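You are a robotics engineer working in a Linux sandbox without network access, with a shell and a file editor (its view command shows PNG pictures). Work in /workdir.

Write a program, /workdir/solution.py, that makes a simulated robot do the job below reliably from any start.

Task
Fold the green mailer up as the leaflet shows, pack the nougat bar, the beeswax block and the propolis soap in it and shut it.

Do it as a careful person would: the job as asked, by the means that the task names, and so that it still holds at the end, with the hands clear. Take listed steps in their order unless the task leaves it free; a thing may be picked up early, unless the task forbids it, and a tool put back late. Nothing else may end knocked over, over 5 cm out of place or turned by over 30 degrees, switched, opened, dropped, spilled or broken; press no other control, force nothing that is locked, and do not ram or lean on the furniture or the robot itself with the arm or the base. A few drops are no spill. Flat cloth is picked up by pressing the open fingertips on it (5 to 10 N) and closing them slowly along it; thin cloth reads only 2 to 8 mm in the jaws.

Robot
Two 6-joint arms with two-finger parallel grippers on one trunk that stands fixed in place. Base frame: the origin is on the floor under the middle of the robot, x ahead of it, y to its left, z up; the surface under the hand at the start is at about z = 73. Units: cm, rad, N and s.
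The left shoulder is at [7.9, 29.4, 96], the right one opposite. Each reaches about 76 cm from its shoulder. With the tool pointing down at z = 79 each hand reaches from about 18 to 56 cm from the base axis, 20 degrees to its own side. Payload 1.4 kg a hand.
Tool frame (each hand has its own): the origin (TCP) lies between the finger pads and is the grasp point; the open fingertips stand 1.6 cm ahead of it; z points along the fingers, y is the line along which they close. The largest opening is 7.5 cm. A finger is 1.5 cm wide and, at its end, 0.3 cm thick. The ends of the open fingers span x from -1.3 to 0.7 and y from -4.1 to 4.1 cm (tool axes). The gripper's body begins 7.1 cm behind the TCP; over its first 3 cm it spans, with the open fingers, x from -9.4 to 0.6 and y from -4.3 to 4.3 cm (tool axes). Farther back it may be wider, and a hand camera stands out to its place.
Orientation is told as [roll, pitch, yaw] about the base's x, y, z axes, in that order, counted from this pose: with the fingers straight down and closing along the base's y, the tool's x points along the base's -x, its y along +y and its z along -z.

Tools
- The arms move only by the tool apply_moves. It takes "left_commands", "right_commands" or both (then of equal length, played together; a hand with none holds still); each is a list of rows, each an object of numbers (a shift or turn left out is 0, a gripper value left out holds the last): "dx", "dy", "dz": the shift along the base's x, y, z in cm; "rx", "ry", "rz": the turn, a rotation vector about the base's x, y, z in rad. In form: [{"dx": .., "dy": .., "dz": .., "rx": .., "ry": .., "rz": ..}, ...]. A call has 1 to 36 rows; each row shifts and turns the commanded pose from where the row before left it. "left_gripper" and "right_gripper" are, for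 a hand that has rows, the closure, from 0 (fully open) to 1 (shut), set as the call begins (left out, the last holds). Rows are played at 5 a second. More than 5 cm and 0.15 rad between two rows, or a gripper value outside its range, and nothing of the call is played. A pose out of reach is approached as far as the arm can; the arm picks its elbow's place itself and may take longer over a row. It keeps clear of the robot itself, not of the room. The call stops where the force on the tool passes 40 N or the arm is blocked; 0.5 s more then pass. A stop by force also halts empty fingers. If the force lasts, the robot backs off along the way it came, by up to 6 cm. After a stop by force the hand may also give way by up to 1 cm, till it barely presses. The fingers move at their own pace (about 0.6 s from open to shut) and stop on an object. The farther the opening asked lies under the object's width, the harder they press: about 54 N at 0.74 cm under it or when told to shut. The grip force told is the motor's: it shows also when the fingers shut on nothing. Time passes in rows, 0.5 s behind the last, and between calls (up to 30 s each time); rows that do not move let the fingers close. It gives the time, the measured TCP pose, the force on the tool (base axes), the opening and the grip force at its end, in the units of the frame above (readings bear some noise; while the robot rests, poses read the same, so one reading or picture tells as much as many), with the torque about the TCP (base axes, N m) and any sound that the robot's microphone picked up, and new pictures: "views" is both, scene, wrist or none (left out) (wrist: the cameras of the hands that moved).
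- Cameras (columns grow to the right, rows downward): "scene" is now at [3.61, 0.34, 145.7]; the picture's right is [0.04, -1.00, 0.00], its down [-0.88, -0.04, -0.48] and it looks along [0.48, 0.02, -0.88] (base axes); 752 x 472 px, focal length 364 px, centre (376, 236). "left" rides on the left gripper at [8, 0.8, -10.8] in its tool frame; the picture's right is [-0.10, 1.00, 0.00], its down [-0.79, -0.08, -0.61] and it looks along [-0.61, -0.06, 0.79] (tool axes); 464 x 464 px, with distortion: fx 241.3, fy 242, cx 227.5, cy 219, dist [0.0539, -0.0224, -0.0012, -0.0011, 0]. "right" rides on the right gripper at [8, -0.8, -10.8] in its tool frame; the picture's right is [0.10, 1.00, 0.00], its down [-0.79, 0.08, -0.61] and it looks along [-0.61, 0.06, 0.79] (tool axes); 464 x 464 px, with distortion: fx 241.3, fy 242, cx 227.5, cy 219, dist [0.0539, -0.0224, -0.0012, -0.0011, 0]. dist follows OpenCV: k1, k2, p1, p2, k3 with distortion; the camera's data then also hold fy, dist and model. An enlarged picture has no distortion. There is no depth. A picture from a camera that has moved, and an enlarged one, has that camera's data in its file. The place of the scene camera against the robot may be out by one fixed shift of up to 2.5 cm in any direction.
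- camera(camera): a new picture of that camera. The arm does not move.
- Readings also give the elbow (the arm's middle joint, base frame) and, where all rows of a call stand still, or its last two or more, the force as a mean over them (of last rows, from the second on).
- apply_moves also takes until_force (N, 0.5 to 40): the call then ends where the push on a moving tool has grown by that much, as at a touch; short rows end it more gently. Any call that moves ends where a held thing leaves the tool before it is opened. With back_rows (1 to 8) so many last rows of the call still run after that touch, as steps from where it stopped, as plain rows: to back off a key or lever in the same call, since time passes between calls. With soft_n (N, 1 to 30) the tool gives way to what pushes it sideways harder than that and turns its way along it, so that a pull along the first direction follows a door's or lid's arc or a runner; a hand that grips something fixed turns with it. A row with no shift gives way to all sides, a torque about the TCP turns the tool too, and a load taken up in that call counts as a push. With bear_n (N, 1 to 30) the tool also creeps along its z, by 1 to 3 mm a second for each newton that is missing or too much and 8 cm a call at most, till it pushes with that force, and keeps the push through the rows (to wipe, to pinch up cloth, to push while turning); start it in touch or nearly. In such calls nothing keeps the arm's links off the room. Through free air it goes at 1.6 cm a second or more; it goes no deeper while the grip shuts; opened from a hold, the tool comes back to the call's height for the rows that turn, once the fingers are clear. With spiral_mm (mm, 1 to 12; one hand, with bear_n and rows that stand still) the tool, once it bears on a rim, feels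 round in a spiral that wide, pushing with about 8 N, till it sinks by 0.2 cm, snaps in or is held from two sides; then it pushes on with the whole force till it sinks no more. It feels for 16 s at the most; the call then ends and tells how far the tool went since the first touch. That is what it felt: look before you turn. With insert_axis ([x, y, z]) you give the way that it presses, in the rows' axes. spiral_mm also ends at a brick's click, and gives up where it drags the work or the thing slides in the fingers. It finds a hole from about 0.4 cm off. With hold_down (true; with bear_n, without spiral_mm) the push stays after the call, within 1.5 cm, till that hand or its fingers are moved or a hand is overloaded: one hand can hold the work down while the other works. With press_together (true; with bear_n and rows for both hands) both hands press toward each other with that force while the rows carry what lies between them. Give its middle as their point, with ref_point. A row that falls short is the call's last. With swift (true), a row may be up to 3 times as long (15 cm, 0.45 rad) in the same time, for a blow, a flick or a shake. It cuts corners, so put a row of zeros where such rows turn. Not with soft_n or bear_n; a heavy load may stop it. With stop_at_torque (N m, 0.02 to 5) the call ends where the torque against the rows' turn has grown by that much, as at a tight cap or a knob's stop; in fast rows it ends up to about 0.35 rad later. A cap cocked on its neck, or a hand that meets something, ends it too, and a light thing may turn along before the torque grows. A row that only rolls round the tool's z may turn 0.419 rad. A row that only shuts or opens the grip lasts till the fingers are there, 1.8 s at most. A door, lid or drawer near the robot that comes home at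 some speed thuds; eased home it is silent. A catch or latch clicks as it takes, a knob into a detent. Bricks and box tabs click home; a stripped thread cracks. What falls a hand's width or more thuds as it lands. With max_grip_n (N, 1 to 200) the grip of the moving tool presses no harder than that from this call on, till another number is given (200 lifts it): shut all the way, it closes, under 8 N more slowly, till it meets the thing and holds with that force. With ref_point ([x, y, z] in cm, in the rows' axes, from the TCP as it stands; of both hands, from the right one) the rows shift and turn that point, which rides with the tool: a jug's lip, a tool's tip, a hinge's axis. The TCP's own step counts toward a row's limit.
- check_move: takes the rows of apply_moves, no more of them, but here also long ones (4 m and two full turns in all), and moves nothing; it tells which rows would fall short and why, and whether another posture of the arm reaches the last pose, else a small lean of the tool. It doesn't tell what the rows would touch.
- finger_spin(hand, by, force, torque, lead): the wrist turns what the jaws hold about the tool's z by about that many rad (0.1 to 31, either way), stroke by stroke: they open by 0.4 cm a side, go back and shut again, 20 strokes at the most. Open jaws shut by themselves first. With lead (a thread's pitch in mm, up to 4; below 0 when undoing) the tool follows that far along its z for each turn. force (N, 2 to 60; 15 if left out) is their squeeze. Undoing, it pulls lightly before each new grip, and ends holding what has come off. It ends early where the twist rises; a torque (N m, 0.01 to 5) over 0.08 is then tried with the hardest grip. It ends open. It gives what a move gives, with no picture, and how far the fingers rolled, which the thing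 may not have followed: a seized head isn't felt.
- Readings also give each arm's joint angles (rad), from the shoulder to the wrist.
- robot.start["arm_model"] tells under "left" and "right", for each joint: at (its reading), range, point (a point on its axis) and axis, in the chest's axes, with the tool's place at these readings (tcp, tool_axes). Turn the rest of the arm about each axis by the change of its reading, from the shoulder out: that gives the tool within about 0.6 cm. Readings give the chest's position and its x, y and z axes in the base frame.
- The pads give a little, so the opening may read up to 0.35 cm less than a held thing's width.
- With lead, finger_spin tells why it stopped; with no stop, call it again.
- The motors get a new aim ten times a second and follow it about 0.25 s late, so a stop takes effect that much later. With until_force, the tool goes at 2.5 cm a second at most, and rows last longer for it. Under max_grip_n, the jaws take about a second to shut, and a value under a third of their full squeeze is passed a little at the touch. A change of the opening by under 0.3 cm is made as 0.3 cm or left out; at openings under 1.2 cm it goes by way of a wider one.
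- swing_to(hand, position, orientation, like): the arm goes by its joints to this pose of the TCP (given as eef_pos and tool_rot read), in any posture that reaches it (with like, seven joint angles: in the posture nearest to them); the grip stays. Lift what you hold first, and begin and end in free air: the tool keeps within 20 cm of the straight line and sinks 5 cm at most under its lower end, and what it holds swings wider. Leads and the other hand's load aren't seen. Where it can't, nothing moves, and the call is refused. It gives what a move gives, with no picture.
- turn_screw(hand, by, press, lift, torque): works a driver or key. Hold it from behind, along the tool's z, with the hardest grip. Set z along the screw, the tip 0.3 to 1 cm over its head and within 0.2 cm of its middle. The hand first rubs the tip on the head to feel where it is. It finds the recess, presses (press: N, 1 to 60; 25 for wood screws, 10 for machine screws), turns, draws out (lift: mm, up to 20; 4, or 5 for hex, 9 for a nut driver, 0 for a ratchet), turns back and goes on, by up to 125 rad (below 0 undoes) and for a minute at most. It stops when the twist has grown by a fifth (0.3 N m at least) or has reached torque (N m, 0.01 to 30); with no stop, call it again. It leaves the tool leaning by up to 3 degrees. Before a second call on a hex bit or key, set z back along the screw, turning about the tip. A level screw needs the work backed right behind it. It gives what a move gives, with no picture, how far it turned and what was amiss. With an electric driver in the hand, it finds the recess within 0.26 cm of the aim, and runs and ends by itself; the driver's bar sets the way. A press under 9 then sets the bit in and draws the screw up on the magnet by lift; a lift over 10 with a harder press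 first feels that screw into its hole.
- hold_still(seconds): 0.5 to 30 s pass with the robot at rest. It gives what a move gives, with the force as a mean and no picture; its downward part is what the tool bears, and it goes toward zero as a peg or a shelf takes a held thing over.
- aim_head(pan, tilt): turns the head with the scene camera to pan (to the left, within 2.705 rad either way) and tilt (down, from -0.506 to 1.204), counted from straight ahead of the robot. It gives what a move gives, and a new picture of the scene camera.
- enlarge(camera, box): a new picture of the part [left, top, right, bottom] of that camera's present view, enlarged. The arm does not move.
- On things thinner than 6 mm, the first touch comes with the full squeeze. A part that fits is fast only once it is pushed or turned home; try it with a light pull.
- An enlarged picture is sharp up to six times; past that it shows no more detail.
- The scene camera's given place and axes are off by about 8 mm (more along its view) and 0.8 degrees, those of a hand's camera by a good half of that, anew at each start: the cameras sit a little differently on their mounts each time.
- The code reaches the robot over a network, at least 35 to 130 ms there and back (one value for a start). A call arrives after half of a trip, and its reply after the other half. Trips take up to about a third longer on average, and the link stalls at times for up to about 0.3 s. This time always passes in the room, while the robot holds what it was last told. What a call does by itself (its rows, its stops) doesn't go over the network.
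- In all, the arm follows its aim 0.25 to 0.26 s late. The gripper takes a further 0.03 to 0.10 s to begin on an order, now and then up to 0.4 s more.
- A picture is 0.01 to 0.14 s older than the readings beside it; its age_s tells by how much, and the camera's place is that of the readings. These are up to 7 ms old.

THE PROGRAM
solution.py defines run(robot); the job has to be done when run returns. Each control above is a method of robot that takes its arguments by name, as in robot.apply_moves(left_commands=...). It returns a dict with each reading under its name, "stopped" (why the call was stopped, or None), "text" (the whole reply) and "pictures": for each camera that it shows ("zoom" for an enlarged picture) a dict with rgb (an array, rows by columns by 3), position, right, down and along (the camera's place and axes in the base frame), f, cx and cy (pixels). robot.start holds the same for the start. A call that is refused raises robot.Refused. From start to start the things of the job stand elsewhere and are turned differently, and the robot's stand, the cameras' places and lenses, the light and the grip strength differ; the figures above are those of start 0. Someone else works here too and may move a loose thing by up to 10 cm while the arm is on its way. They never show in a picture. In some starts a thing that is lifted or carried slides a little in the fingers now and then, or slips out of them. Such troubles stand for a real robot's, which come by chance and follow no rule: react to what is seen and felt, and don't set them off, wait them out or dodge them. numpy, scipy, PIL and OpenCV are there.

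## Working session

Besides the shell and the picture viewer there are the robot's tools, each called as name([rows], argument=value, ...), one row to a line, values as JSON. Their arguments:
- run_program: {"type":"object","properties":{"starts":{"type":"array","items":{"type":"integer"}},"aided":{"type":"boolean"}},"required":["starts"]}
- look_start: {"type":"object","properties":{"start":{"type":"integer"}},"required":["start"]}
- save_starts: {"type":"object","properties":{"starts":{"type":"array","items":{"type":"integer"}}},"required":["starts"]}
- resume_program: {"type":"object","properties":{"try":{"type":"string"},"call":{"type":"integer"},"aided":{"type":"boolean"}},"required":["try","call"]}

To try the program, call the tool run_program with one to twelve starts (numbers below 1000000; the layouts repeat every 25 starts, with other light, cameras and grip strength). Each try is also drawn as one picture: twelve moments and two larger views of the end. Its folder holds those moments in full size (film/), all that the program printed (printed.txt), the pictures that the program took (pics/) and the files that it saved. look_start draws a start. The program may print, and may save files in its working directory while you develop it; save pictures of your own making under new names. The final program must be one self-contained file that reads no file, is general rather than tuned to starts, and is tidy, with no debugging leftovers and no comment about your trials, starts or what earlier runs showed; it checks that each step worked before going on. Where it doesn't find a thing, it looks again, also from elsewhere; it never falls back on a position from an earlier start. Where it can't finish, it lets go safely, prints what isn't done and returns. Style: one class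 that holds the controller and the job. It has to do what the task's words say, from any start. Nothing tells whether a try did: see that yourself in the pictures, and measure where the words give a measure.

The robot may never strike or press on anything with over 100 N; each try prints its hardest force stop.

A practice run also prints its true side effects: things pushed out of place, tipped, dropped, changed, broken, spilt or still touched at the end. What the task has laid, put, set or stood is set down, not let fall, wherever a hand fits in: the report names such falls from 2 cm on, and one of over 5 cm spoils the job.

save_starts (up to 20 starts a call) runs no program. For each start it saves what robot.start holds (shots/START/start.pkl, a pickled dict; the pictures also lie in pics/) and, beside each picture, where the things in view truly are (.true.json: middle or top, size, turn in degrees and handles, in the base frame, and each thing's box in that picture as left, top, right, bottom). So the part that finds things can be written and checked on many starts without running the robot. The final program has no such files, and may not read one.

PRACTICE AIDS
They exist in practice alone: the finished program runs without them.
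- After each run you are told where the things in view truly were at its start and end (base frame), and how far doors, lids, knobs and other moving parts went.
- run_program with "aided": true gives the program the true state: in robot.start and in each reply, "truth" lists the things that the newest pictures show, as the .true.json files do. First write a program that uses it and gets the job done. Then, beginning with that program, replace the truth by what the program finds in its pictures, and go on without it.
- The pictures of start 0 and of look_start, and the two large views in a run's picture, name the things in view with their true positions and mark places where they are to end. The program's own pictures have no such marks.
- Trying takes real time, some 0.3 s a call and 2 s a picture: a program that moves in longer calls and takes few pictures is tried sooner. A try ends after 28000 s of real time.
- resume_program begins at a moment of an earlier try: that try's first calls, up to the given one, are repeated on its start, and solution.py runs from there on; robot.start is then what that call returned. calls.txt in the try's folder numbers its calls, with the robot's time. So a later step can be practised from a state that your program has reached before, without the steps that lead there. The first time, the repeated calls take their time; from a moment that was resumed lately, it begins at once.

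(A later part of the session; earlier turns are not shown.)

View /workdir/my/mont0.png

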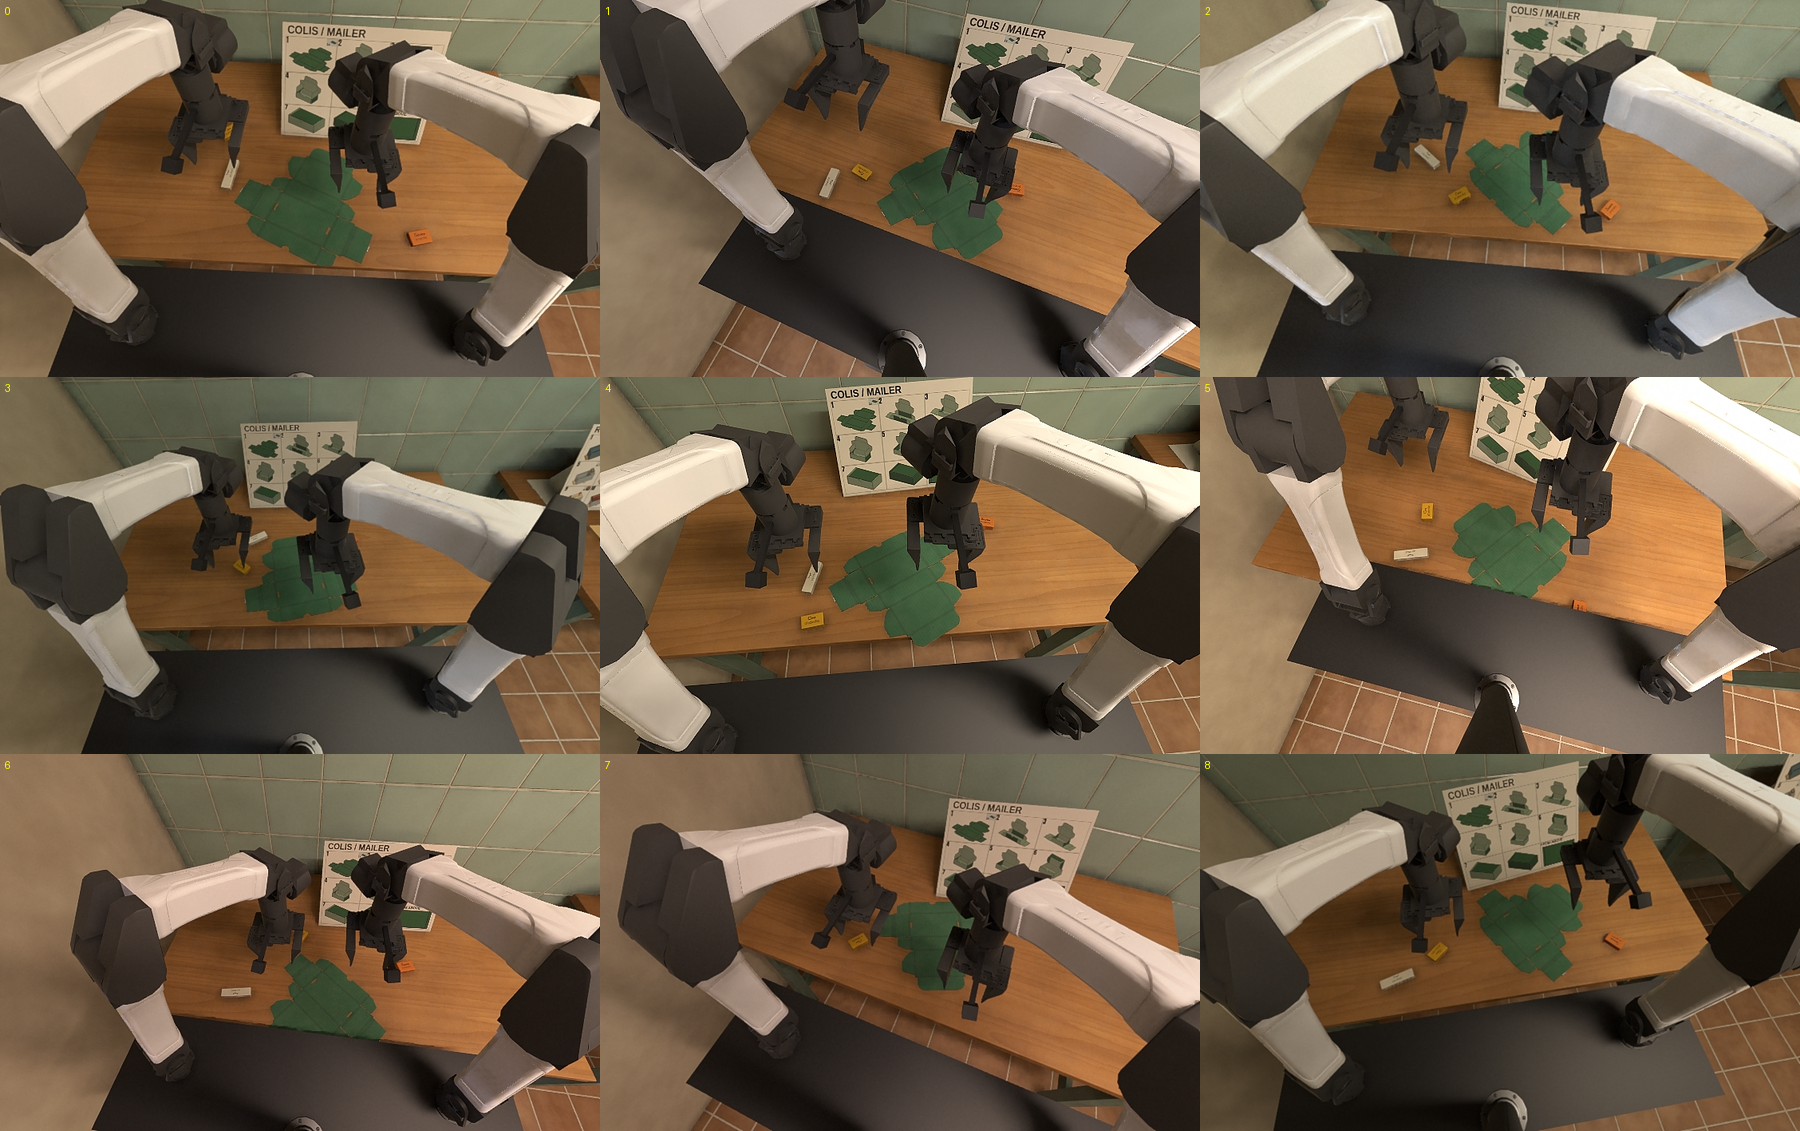

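View /workdir/my/mont1.png

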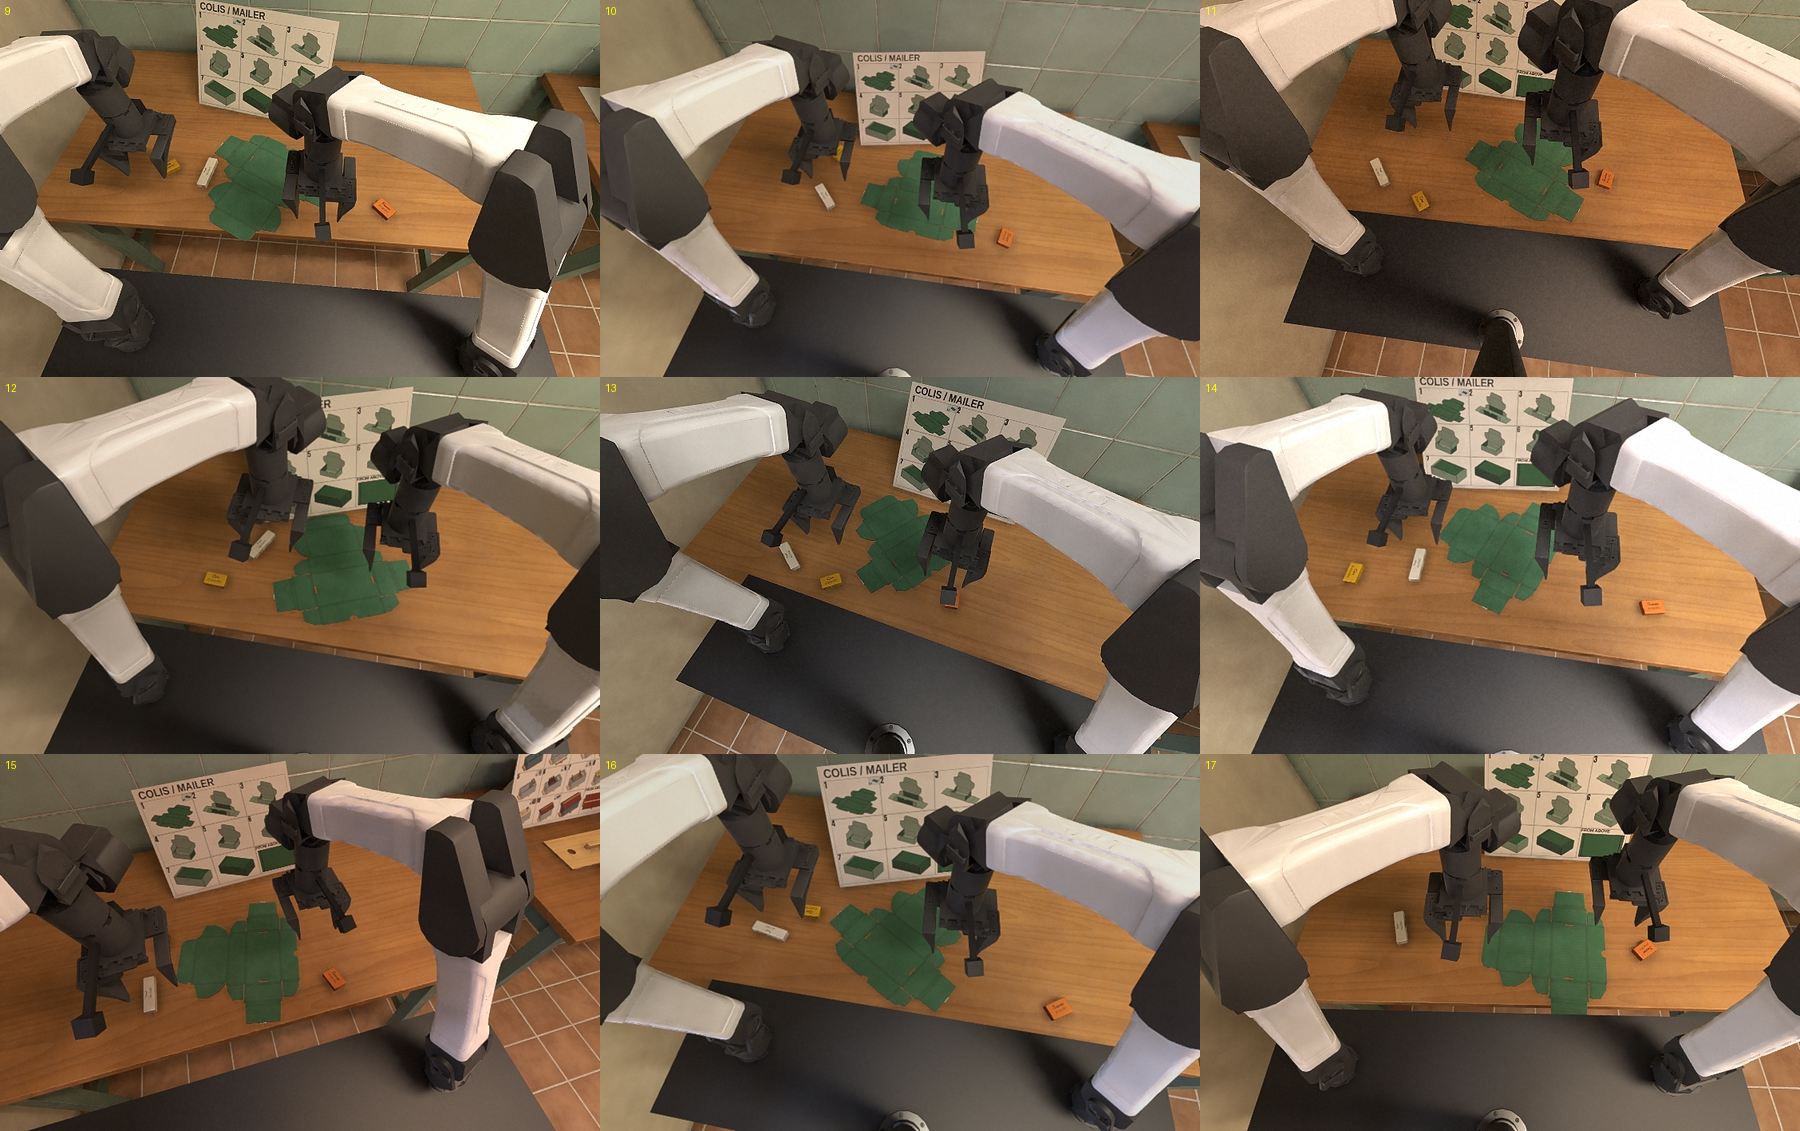

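View /workdir/my/mont2.png

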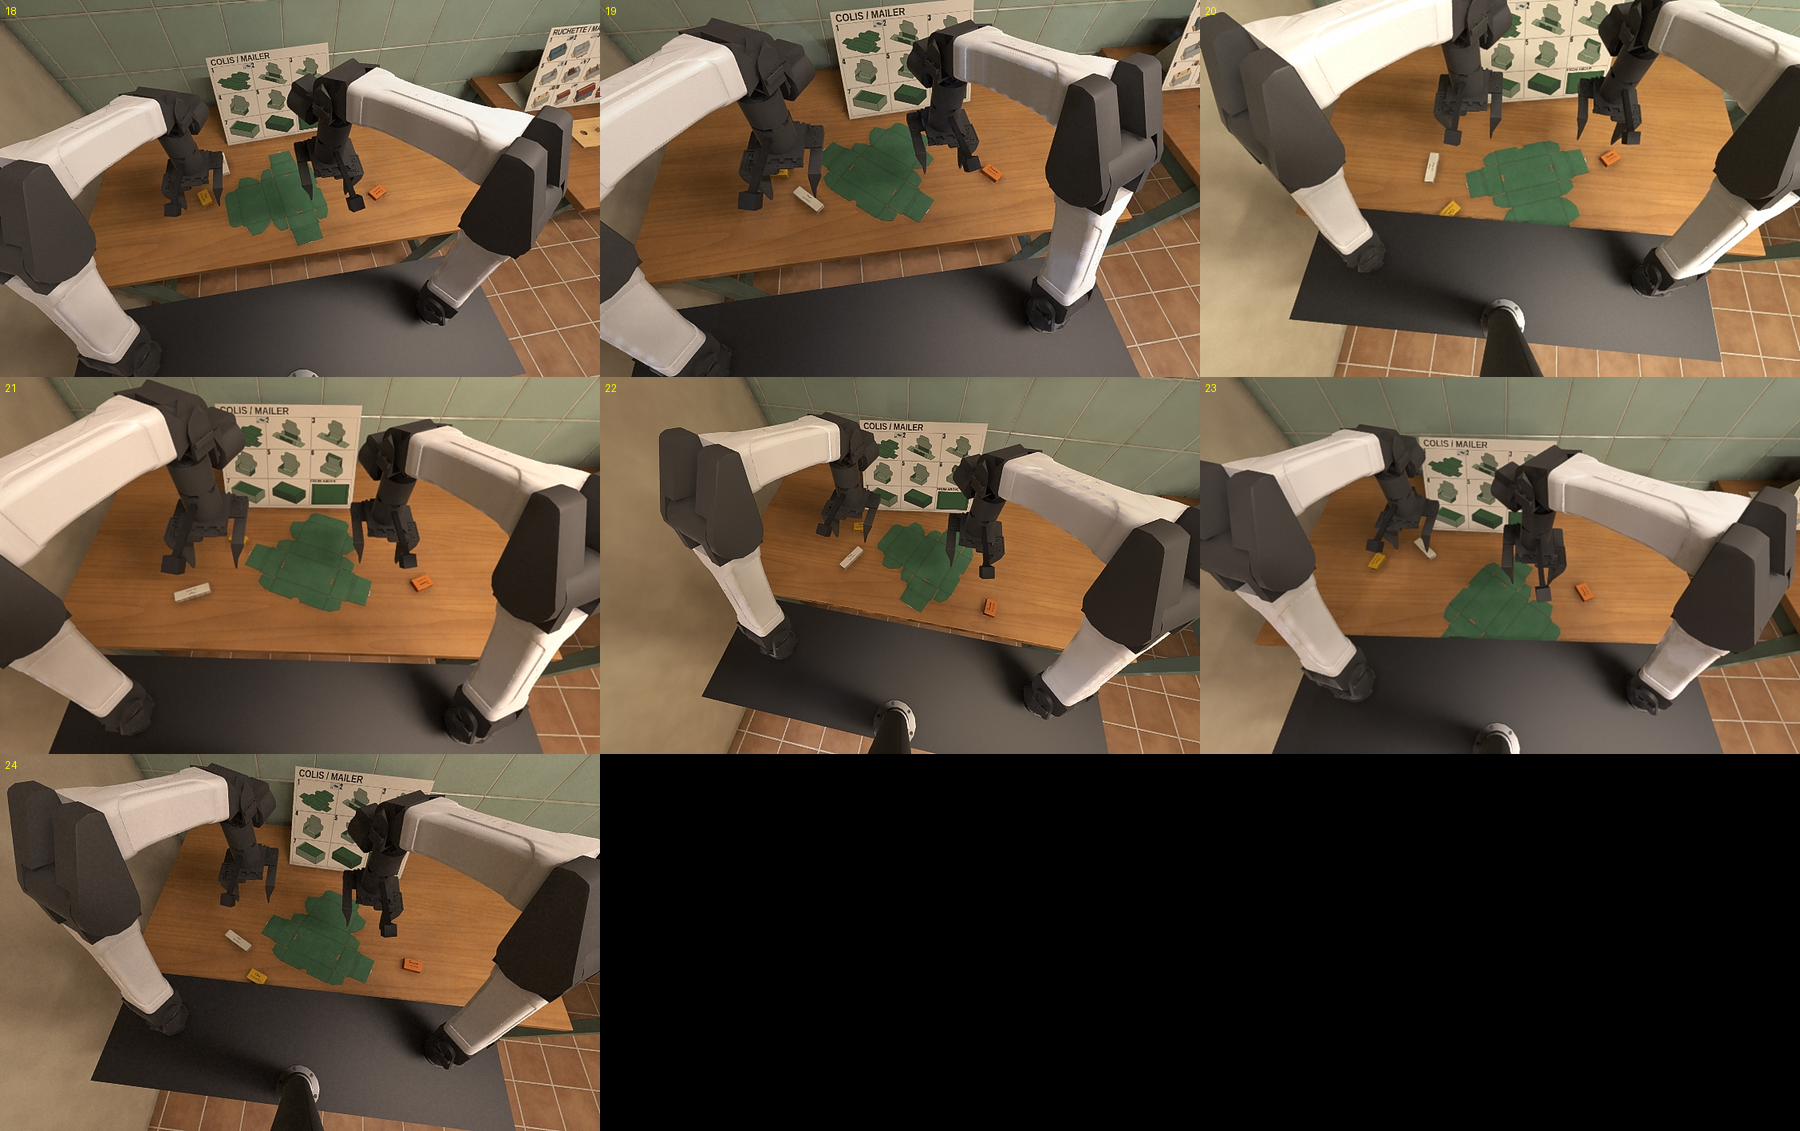

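```bash
cd /workdir; cat > solution.py <<'EOF'
import numpy as np, json
def run(robot):
    s=robot.start
    def rows(a,b,n=8):
        d=(np.array(b)-np.array(a))/n
        return [dict(dx=d[0],dy=d[1],dz=d[2]) for _ in range(n)]
    r=robot.apply_moves(left_commands=rows(s['left_eef_pos'],[28,38,98]),right_commands=rows(s['right_eef_pos'],[28,-38,98]),views='scene')
    print(r['text'])
    print([k for k in r])
    for t in r.get('truth',[]): print(t)
    for box in ([350,20,570,185],[352,40,432,90],[420,45,500,95],[485,45,565,98],[352,85,432,135],[415,88,495,138],[475,92,555,142],[350,125,430,175],[410,130,490,180],[465,133,545,183],[280,180,480,340],[285,215,385,290],[380,260,480,340],[350,180,470,260]):
        z=robot.enlarge(camera='scene',box=box)
        print(z['text'], z['pictures']['zoom']['rgb'].shape)
    print(robot.check_move(left_commands=[dict(dx=10,dy=-20,dz=-20),dict(rz=1.5),dict(rz=1.5),dict(dx=50)])['text'])
    print(robot.check_move(left_commands=[dict(dx=10,dy=-20,dz=-20),dict(rz=1.5),dict(rz=1.5),dict(dx=50)]).keys())
EOF
```

```text
(no output)
```

run_program(starts=[0], aided=true)

```text
start 0: the program ran to its end; ended at 3 s after 17 calls; force stops 0; side effects: none; picture: runs/003_start0/film.png
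truly, at the start (base frame, cm): green mailer middle [33.2, 1.4, 73.1], turned -114.0 degrees; nougat bar middle [45.2, 22.1, 73.8], turned -7.0 degrees; green mailer inside top [33.6, 1.3, 73.3], turned -114.0 degrees; beeswax block middle [60.1, 24.6, 73.8], turned -47.0 degrees; propolis soap middle [29.1, -28.7, 73.9], turned -76.0 degrees; green mailer right outer wall middle [28.9, -8.4, 73.1], turned to -0.0 degrees (shut 90.0, open 0.0); green mailer right back ear middle [35.5, -10.5, 73.1], turned to 0.0 degrees (shut 90.0, open 0.0); green mailer right wall top middle [27.8, -10.9, 73.1], turned to -0.0 degrees (shut 90.0, open 0.0); green mailer right inner wall middle [26.7, -13.3, 73.1], turned to 0.0 degrees (shut 90.0, open 0.0); green mailer right front ear middle [22.9, -4.9, 73.1], turned to -0.0 degrees (shut 90.0, open 0.0); green mailer right lid wing middle [42.4, -12.4, 73.1], turned to 0.0 degrees (shut 90.0, open 0.0); green mailer back wall middle [39.7, -1.4, 73.1], turned to -0.0 degrees (shut 90.0, open 0.0); green mailer left inner wall middle [39.7, 16.2, 73.1], turned to 0.0 degrees (shut 90.0, open 0.0); green mailer left wall top middle [38.6, 13.8, 73.1], turned to -0.0 degrees (shut 90.0, open 0.0); green mailer left front ear middle [30.9, 13.3, 73.1], turned to -0.0 degrees (shut 90.0, open 0.0); green mailer left outer wall middle [37.5, 11.3, 73.1], turned to -0.0 degrees (shut 90.0, open 0.0)
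truly, at the end (base frame, cm): green mailer middle [33.2, 1.4, 73.1], turned -114.0 degrees; nougat bar middle [45.2, 22.1, 73.8], turned -7.0 degrees; green mailer inside top [33.6, 1.3, 73.3], turned -114.0 degrees; beeswax block middle [60.1, 24.6, 73.8], turned -47.0 degrees; propolis soap middle [29.1, -28.7, 73.9], turned -76.0 degrees; green mailer left inner wall middle [39.7, 16.2, 73.1], turned to 0.0 degrees (shut 90.0, open 0.0); green mailer left front ear middle [30.9, 13.3, 73.1], turned to -0.0 degrees (shut 90.0, open 0.0); green mailer right inner wall middle [26.7, -13.3, 73.1], turned to 0.0 degrees (shut 90.0, open 0.0); green mailer left wall top middle [38.6, 13.8, 73.1], turned to -0.0 degrees (shut 90.0, open 0.0); green mailer right wall top middle [27.8, -10.9, 73.1], turned to -0.0 degrees (shut 90.0, open 0.0); green mailer left outer wall middle [37.5, 11.3, 73.1], turned to -0.0 degrees (shut 90.0, open 0.0); green mailer right back ear middle [35.5, -10.5, 73.1], turned to 0.0 degrees (shut 90.0, open 0.0); green mailer right lid wing middle [42.4, -12.4, 73.1], turned to 0.0 degrees (shut 90.0, open 0.0); green mailer right outer wall middle [28.9, -8.4, 73.1], turned to -0.0 degrees (shut 90.0, open 0.0); green mailer right front ear middle [22.9, -4.9, 73.1], turned to -0.0 degrees (shut 90.0, open 0.0); green mailer front wall middle [26.8, 4.3, 73.1], turned to 0.0 degrees (shut 90.0, open 0.0)
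truly, parts that move: green mailer right outer wall turns from 90 (shut) to 0 (open) degrees: -0 at the start, -0 to -0 on the way, -0 at the end; green mailer right back ear turns from 90 (shut) to 0 (open) degrees: 0 at the start, 0 to 0 on the way, 0 at the end; green mailer right wall top turns from 90 (shut) to 0 (open) degrees: -0 at the start, -0 to -0 on the way, -0 at the end; green mailer right inner wall turns from 90 (shut) to 0 (open) degrees: 0 at the start, 0 to 0 on the way, 0 at the end; green mailer right front ear turns from 90 (shut) to 0 (open) degrees: -0 at the start, -0 to -0 on the way, -0 at the end; green mailer right lid wing turns from 90 (shut) to 0 (open) degrees: 0 at the start, 0 to 0 on the way, 0 at the end; green mailer back wall turns from 90 (shut) to 0 (open) degrees: -0 at the start, -0 to -0 on the way, -0 at the end; green mailer left inner wall turns from 90 (shut) to 0 (open) degrees: 0 at the start, 0 to 0 on the way, 0 at the end
0, 'shut_open': [90.0, 0.0]}
{'name': 'green mailer right wall top', 'centre': [27.8, -10.9, 73.1], 'moves': 'turns', 'axis': [-0.92, 0.4, 0.0], 'pivot': [27.9, -10.6, 73.1], 'now': -0.0, 'shut_open': [90.0, 0.0]}
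{'name': 'green mailer left outer wall', 'centre': [37.5, 11.3, 73.1], 'moves': 'turns', 'axis': [0.92, -0.4, 0.0], 'pivot': [36.5, 9.0, 73.1], 'now': -0.0, 'shut_open': [90.0, 0.0]}
{'name': 'green mailer right back ear', 'centre': [35.5, -10.5, 73.1], 'handles': [[34.6, -11.7, 73.1]], 'moves': 'turns', 'axis': [-0.92, 0.4, 0.0], 'pivot': [36.5, -8.8, 73.1], 'now': 0.0, 'shut_open': [90.0, 0.0]}
{'name': 'green mailer right lid wing', 'centre': [42.4, -12.4, 73.1], 'handles': [[42.7, -14.0, 73.1]], 'moves': 'turns', 'axis': [-0.92, 0.4, 0.0], 'pivot': [42.9, -10.7, 73.1], 'now': 0.0, 'shut_open': [90.0, 0.0]}
{'name': 'green mailer right outer wall', 'centre': [28.9, -8.4, 73.1], 'moves': 'turns', 'axis': [-0.92, 0.4, 0.0], 'pivot': [29.8, -6.2, 73.1], 'now': -0.0, 'shut_open': [90.0, 0.0]}
{'name': 'green mailer right front ear', 'centre': [22.9, -4.9, 73.1], 'handles': [[22.6, -6.4, 73.1]], 'moves': 'turns', 'axis': [-0.92, 0.4, 0.0], 'pivot': [23.5, -3.0, 73.1], 'now': -0.0, 'shut_open': [90.0, 0.0]}
{'name': 'green mailer front wall', 'centre': [26.8, 4.3, 73.1], 'moves': 'turns', 'axis': [0.4, 0.92, 0.0], 'pivot': [28.9, 3.3, 73.1], 'now': 0.0, 'shut_open': [90.0, 0.0]}
2.86 times; it has an f, cx and cy of its own (472, 752, 3)
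9.40 times; it has an f, cx and cy of its own (472, 752, 3)
9.40 times; it has an f, cx and cy of its own (472, 752, 3)
8.91 times; it has an f, cx and cy of its own (472, 752, 3)
9.40 times; it has an f, cx and cy of its own (472, 752, 3)
9.40 times; it has an f, cx and cy of its own (472, 752, 3)
9.40 times; it has an f, cx and cy of its own (472, 752, 3)
9.40 times; it has an f, cx and cy of its own (472, 752, 3)
9.40 times; it has an f, cx and cy of its own (472, 752, 3)
9.40 times; it has an f, cx and cy of its own (472, 752, 3)
2.95 times; it has an f, cx and cy of its own (472, 752, 3)
6.29 times; it has an f, cx and cy of its own (472, 752, 3)
5.90 times; it has an f, cx and cy of its own (472, 752, 3)
5.90 times; it has an f, cx and cy of its own (472, 752, 3)
left hand would fall short: row 3, 4 (row 3: joint 6 at its end (1 is at the shoulder); short by 0.1 cm and 1.187 rad; no clear posture reaches the last pose from here)
dict_keys(['stopped', 'text', 'left hand would fall short', 'truth', 'pictures'])
```

```bash
cd /workdir; ls runs/003_start0 runs/003_start0/*/ | head -80; cat runs/003_start0/calls.txt | head -5; head -30 runs/003_start0/printed.txt | cut -c1-250
```

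```text
runs/003_start0:
calls.txt
film
film.png
pics
printed.txt
solution.py

runs/003_start0/film/:
00_0s.png
01_0s.png
02_0s.png
03_2s.png
04_2s.png
05_2s.png
06_2s.png
07_2s.png
08_2s.png
09_3s.png
10_3s.png
11_3s.png

runs/003_start0/pics/:
000_left.json
000_left.png
000_right.json
000_right.png
000_scene.json
000_scene.png
001_scene.json
001_scene.png
002_zoom.json
002_zoom.png
003_zoom.json
003_zoom.png
004_zoom.json
004_zoom.png
005_zoom.json
005_zoom.png
006_zoom.json
006_zoom.png
007_zoom.json
007_zoom.png
008_zoom.json
008_zoom.png
009_zoom.json
009_zoom.png
010_zoom.json
010_zoom.png
011_zoom.json
011_zoom.png
012_zoom.json
012_zoom.png
013_zoom.json
013_zoom.png
014_zoom.json
014_zoom.png
015_zoom.json
015_zoom.png
1 2.2 s apply_moves
2 2.2 s enlarge
3 2.3 s enlarge
4 2.4 s enlarge
5 2.5 s enlarge
t: 2.2
left_eef_pos: [28.13, 37.99, 98.01]
left_tool_rot: [0.009, -0.002, 0.002]
left_contact_force: [2.5, -0.1, 1.0]
left_wrist_torque: [0.06, -0.03, 0.01]
left_width: 7.5
left_grasp_force: 0.1
left_joint angles: [-0.288, 0.014, 0.0, 1.812, 1.312, 1.58, -0.286]
left_elbow: [8.29, 30.69, 122.39]
right_eef_pos: [28.03, -38.31, 97.99]
right_tool_rot: [-0.007, -0.007, 0.0]
right_contact_force: [0.9, 0.4, 1.3]
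right_wrist_torque: [-0.02, -0.01, 0.0]
right_width: 7.5
right_grasp_force: 0.0
right_joint angles: [-0.302, 0.01, 0.0, 1.815, 1.307, 1.576, -0.302]
right_elbow: [8.2, -30.69, 122.39]
left joints allow a turn about the tool's z of: [1.745, -2.443]
right joints allow a turn about the tool's z of: [2.443, -1.745]
chest position: [0.01, -0.01, 95.99]
chest axes: [[1.0, 0.0, 0.0], [0.0, 1.0, 0.0], [0.0, 0.0, 1.0]]
head pan, tilt: [0.042, 1.07]
['stopped', 'text', 't', 'left_eef_pos', 'left_tool_rot', 'left_contact_force', 'left_wrist_torque', 'left_width', 'left_grasp_force', 'left_joint angles', 'left_elbow', 'right_eef_pos', 'right_tool_rot', 'right_contact_force', 'right_wrist_torque', 
{'name': 'green mailer', 'centre': [33.2, 1.4, 73.1], 'size': [16.6, 9.3, 0.3], 'yaw': -114.0, 'tilt': 0, 'foot_top_z': [73.0, 73.3]}
{'name': 'nougat bar', 'centre': [45.2, 22.1, 73.8], 'size': [9.5, 2.7, 1.7], 'yaw': -7.0, 'tilt': 0, 'foot_top_z': [73.0, 74.7]}
{'name': 'green mailer inside', 'top': [33.6, 1.3, 73.3], 'size': [12.2, 6.6], 'yaw': -114.0}
{'name': 'beeswax block', 'centre': [60.1, 24.6, 73.8], 'size': [5.6, 3.4, 1.7], 'yaw': -47.0, 'tilt': 0, 'foot_top_z': [73.0, 74.7]}
{'name': 'propolis soap', 'centre': [29.1, -28.7, 73.9], 'size': [5.4, 3.6, 1.8], 'yaw': -76.0, 'tilt': 0, 'foot_top_z': [73.0, 74.8]}
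{'name': 'green mailer left inner wall', 'centre': [39.7, 16.2, 73.1], 'handles': [[40.3, 17.6, 73.1]], 'moves': 'turns', 'axis': [0.92, -0.4, 0.0], 'pivot': [38.8, 14.1, 73.1], 'now': 0.0, 'shut_open': [90.0, 0.0]}
{'name': 'green mailer left front ear', 'centre': [30.9, 13.3, 73.1], 'handles': [[31.8, 14.5, 73.1]], 'moves': 'turns', 'axis': [0.92, -0.4, 0.0], 'pivot': [29.9, 11.6, 73.1], 'now': -0.0, 'shut_open': [90.0, 0.0]}
```

```bash
cd /workdir; python3 -c "
from PIL import Image
M=Image.new('RGB',(600*3,377*3))
for k in range(9):
    M.paste(Image.open(f'runs/003_start0/pics/{k+3:03d}_zoom.png').resize((600,377),Image.LANCZOS),((k%3)*600,(k//3)*377))
M.save('my/leaf.png')
M=Image.new('RGB',(752*2,472*2))
for k in range(4):
    M.paste(Image.open(f'runs/003_start0/pics/{k+12:03d}_zoom.png'),((k%2)*752,(k//2)*472))
M.save('my/blank.png')
"
```

```text
(no output)
```

View /workdir/my/leaf.png

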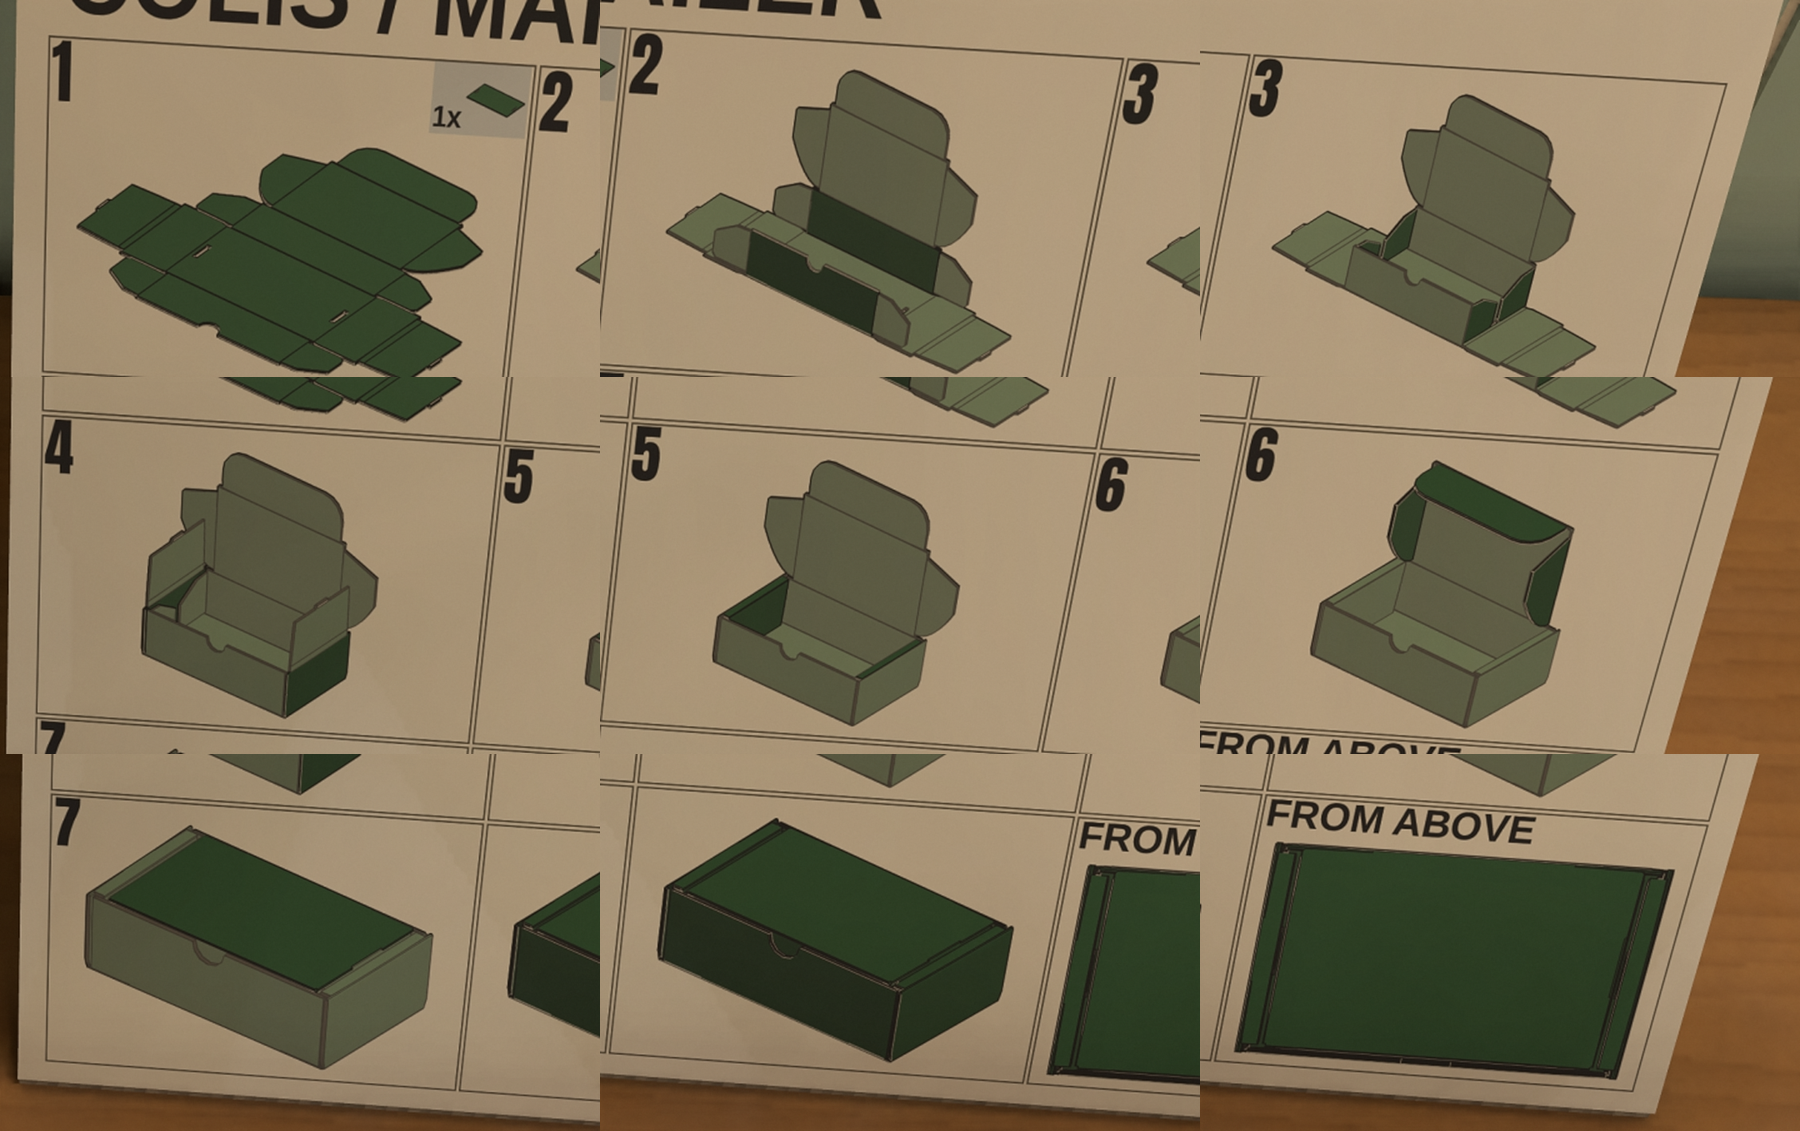

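View /workdir/my/blank.png

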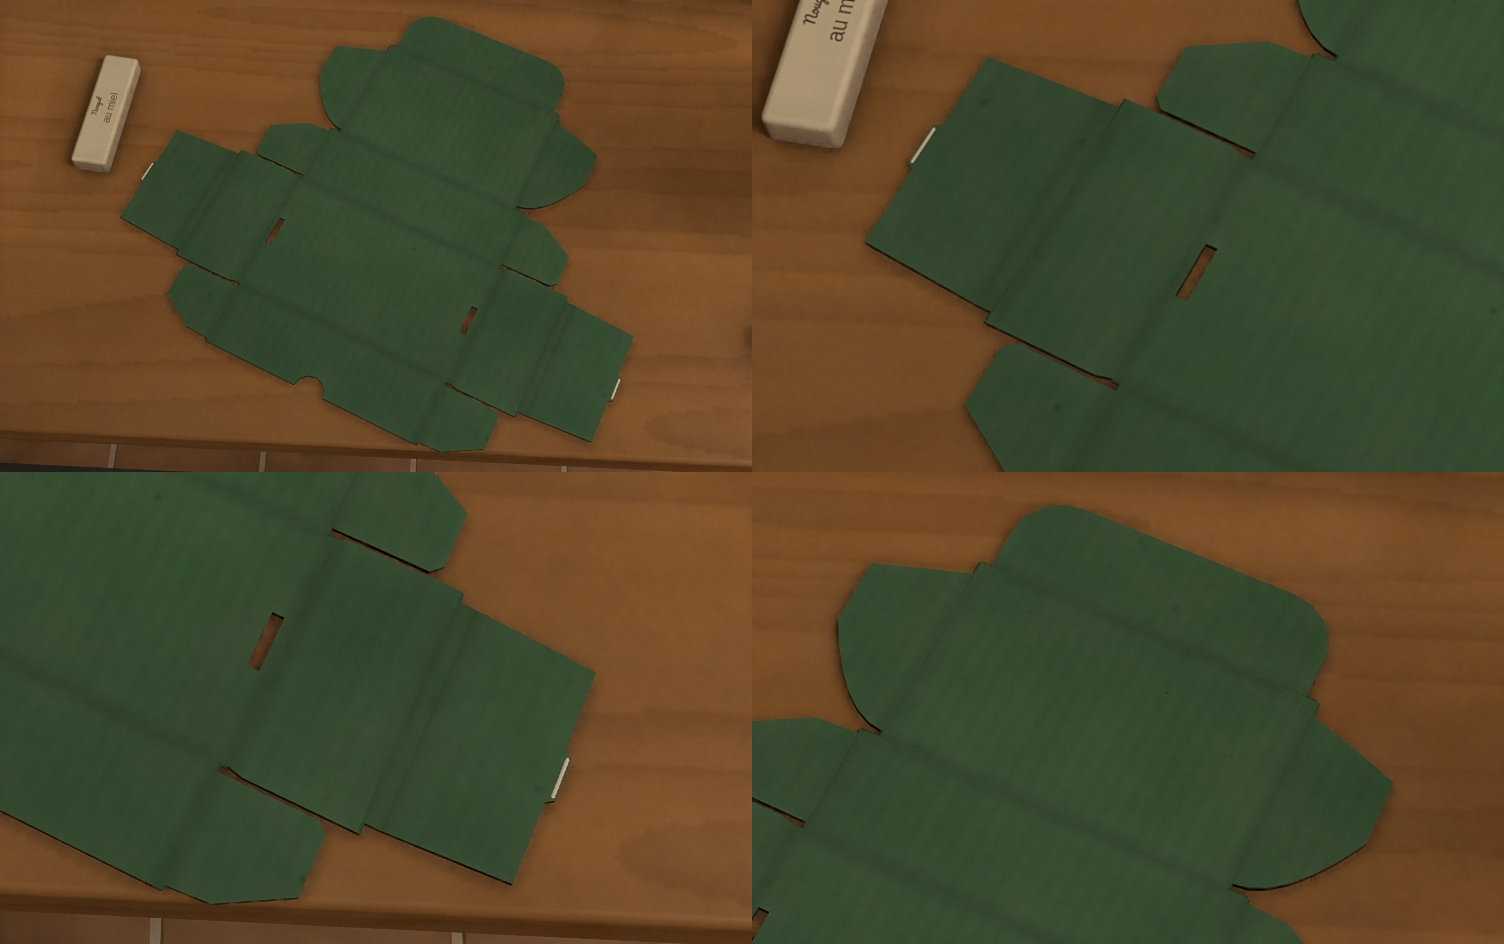

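```bash
cd /workdir; cat > my/geo.py <<'EOF'
import json,pickle,numpy as np,collections
acc=collections.defaultdict(lambda: collections.defaultdict(list))
for i in range(25):
    seen={}
    for c in ['scene','left','right']:
        d=json.load(open(f'shots/{i}/pics/000_{c}.true.json'))
        for t in d['things']: seen.setdefault(t['name'],t)
    m=seen['green mailer']; a=np.radians(m['yaw']); R=np.array([[np.cos(a),np.sin(a),0],[-np.sin(a),np.cos(a),0],[0,0,1]])
    c=np.array(m['centre']); c[2]=73
    for n,t in seen.items():
        if n.startswith('green'):
            for k in ('centre','pivot','top'):
                if k in t: acc[n][k].append(R@(np.array(t[k])-c))
            if 'handles' in t: acc[n]['h'].append(R@(np.array(t['handles'][0])-c))
            if 'axis' in t: acc[n]['axis'].append(R@np.array(t['axis'])); acc[n]['now'].append([t['now']]); acc[n]['so'].append(t['shut_open'])
for n,d in sorted(acc.items()):
    print(n,len(next(iter(d.values()))),{k:np.round(np.mean(v,0),2).tolist() for k,v in d.items()})
EOF
python3 my/geo.py
cat > my/rect.py <<'EOF'
import json,numpy as np,cv2
def load(p):
    j=json.load(open(p+'.json')); j={k:(np.array(v) if isinstance(v,list) else v) for k,v in j.items()}; j['rgb']=cv2.imread(p+'.png')[:,:,::-1]; return j
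def proj(c,P):
    d=P-c['position']; z=d@c['along']; return np.stack([c['cx']+c['f']*(d@c['right'])/z,c['cy']+c['f']*(d@c['down'])/z],-1)
c=load('runs/003_start0/pics/012_zoom')
S=36
u,v=np.meshgrid(np.arange(-21*S,21*S)/S,-np.arange(-25*S,12*S)/S)
a=np.radians(-113.6)
P=np.stack([33.2+u*np.cos(a)-v*np.sin(a),1.4+u*np.sin(a)+v*np.cos(a),u*0+73.2],-1)
q=proj(c,P).astype(np.float32)
im=cv2.remap(c['rgb'],q[...,0],q[...,1],cv2.INTER_CUBIC)
im=np.clip(im*1.8,0,255).astype(np.uint8).copy()
for k in range(-20,21,2):
    cv2.putText(im,str(k),((k+21)*S-5,12),0,0.4,(255,255,255)); 
    for l in range(-12,26,2): cv2.circle(im,((k+21)*S,(25-l)*S),1,(255,255,0),-1)
for l in range(-12,26,2): cv2.putText(im,str(l),(0,(25-l)*S+4),0,0.4,(255,255,255))
cv2.imwrite('my/rect.png',im[:,:,::-1])
EOF
python3 my/rect.py
```

```text
green mailer 25 {'centre': [0.0, 0.0, 0.1]}
green mailer back wall 23 {'centre': [-0.02, 7.07, 0.1], 'pivot': [-0.0, 4.65, 0.1], 'axis': [1.0, 0.0, 0.0], 'now': [0.0], 'so': [90.0, 0.0]}
green mailer front wall 18 {'centre': [-0.02, -7.02, 0.1], 'pivot': [-0.02, -4.64, 0.1], 'axis': [-1.0, -0.0, 0.0], 'now': [0.0], 'so': [90.0, 0.0]}
green mailer inside 25 {'top': [0.0, 0.4, 0.3]}
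green mailer left back ear 15 {'centre': [-9.96, 6.91, 0.1], 'pivot': [-8.0, 7.13, 0.1], 'h': [-11.45, 6.53, 0.1], 'axis': [0.0, 1.0, 0.0], 'now': [0.0], 'so': [90.0, 0.0]}
green mailer left front ear 20 {'centre': [-9.98, -6.91, 0.1], 'pivot': [-7.99, -7.14, 0.1], 'h': [-11.45, -6.54, 0.1], 'axis': [-0.0, 1.0, 0.0], 'now': [0.0], 'so': [90.0, 0.0]}
green mailer left inner wall 14 {'centre': [-16.16, -0.03, 0.1], 'pivot': [-13.83, -0.03, 0.1], 'h': [-17.73, -0.04, 0.1], 'axis': [-0.0, 1.0, 0.0], 'now': [0.0], 'so': [90.0, 0.0]}
green mailer left lid wing 14 {'centre': [-8.89, 14.02, 0.1], 'pivot': [-7.21, 13.8, 0.1], 'h': [-10.31, 14.98, 0.1], 'axis': [-0.0, 1.0, 0.0], 'now': [0.0], 'so': [90.0, 0.0]}
green mailer left outer wall 21 {'centre': [-10.76, 0.0, 0.1], 'pivot': [-8.34, -0.01, 0.1], 'axis': [-0.0, 1.0, 0.0], 'now': [0.0], 'so': [90.0, 0.0]}
green mailer left wall top 18 {'centre': [-13.49, -0.03, 0.1], 'pivot': [-13.13, -0.0, 0.1], 'axis': [-0.0, 1.0, 0.0], 'now': [0.0], 'so': [90.0, 0.0]}
green mailer lid 15 {'centre': [0.02, 13.97, 0.1], 'pivot': [0.01, 9.45, 0.1], 'axis': [1.0, -0.0, 0.0], 'now': [0.0], 'so': [90.0, 0.0]}
green mailer right back ear 16 {'centre': [9.97, 6.89, 0.1], 'pivot': [7.99, 7.11, 0.1], 'h': [11.43, 6.52, 0.1], 'axis': [-0.0, -1.0, 0.0], 'now': [0.0], 'so': [90.0, 0.0]}
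green mailer right front ear 20 {'centre': [9.97, -6.89, 0.1], 'pivot': [7.98, -7.12, 0.1], 'h': [11.44, -6.52, 0.1], 'axis': [0.0, -1.0, 0.0], 'now': [0.0], 'so': [90.0, 0.0]}
green mailer right inner wall 16 {'centre': [16.13, -0.01, 0.1], 'pivot': [13.8, -0.03, 0.1], 'h': [17.7, -0.01, 0.1], 'axis': [-0.0, -1.0, 0.0], 'now': [0.0], 'so': [90.0, 0.0]}
green mailer right lid wing 15 {'centre': [8.92, 13.97, 0.1], 'pivot': [7.21, 13.77, 0.1], 'h': [10.31, 14.95, 0.1], 'axis': [-0.0, -1.0, 0.0], 'now': [0.0], 'so': [90.0, 0.0]}
green mailer right outer wall 20 {'centre': [10.75, 0.01, 0.1], 'pivot': [8.32, -0.01, 0.1], 'axis': [-0.0, -1.0, 0.0], 'now': [0.0], 'so': [90.0, 0.0]}
green mailer right wall top 19 {'centre': [13.48, -0.01, 0.1], 'pivot': [13.12, 0.01, 0.1], 'axis': [0.0, -1.0, 0.0], 'now': [0.0], 'so': [90.0, 0.0]}
green mailer tuck flap 11 {'centre': [0.05, 20.48, 0.1], 'pivot': [0.01, 18.42, 0.1], 'h': [0.02, 21.74, 0.1], 'axis': [1.0, -0.0, 0.0], 'now': [0.0], 'so': [90.0, 0.0]}
```

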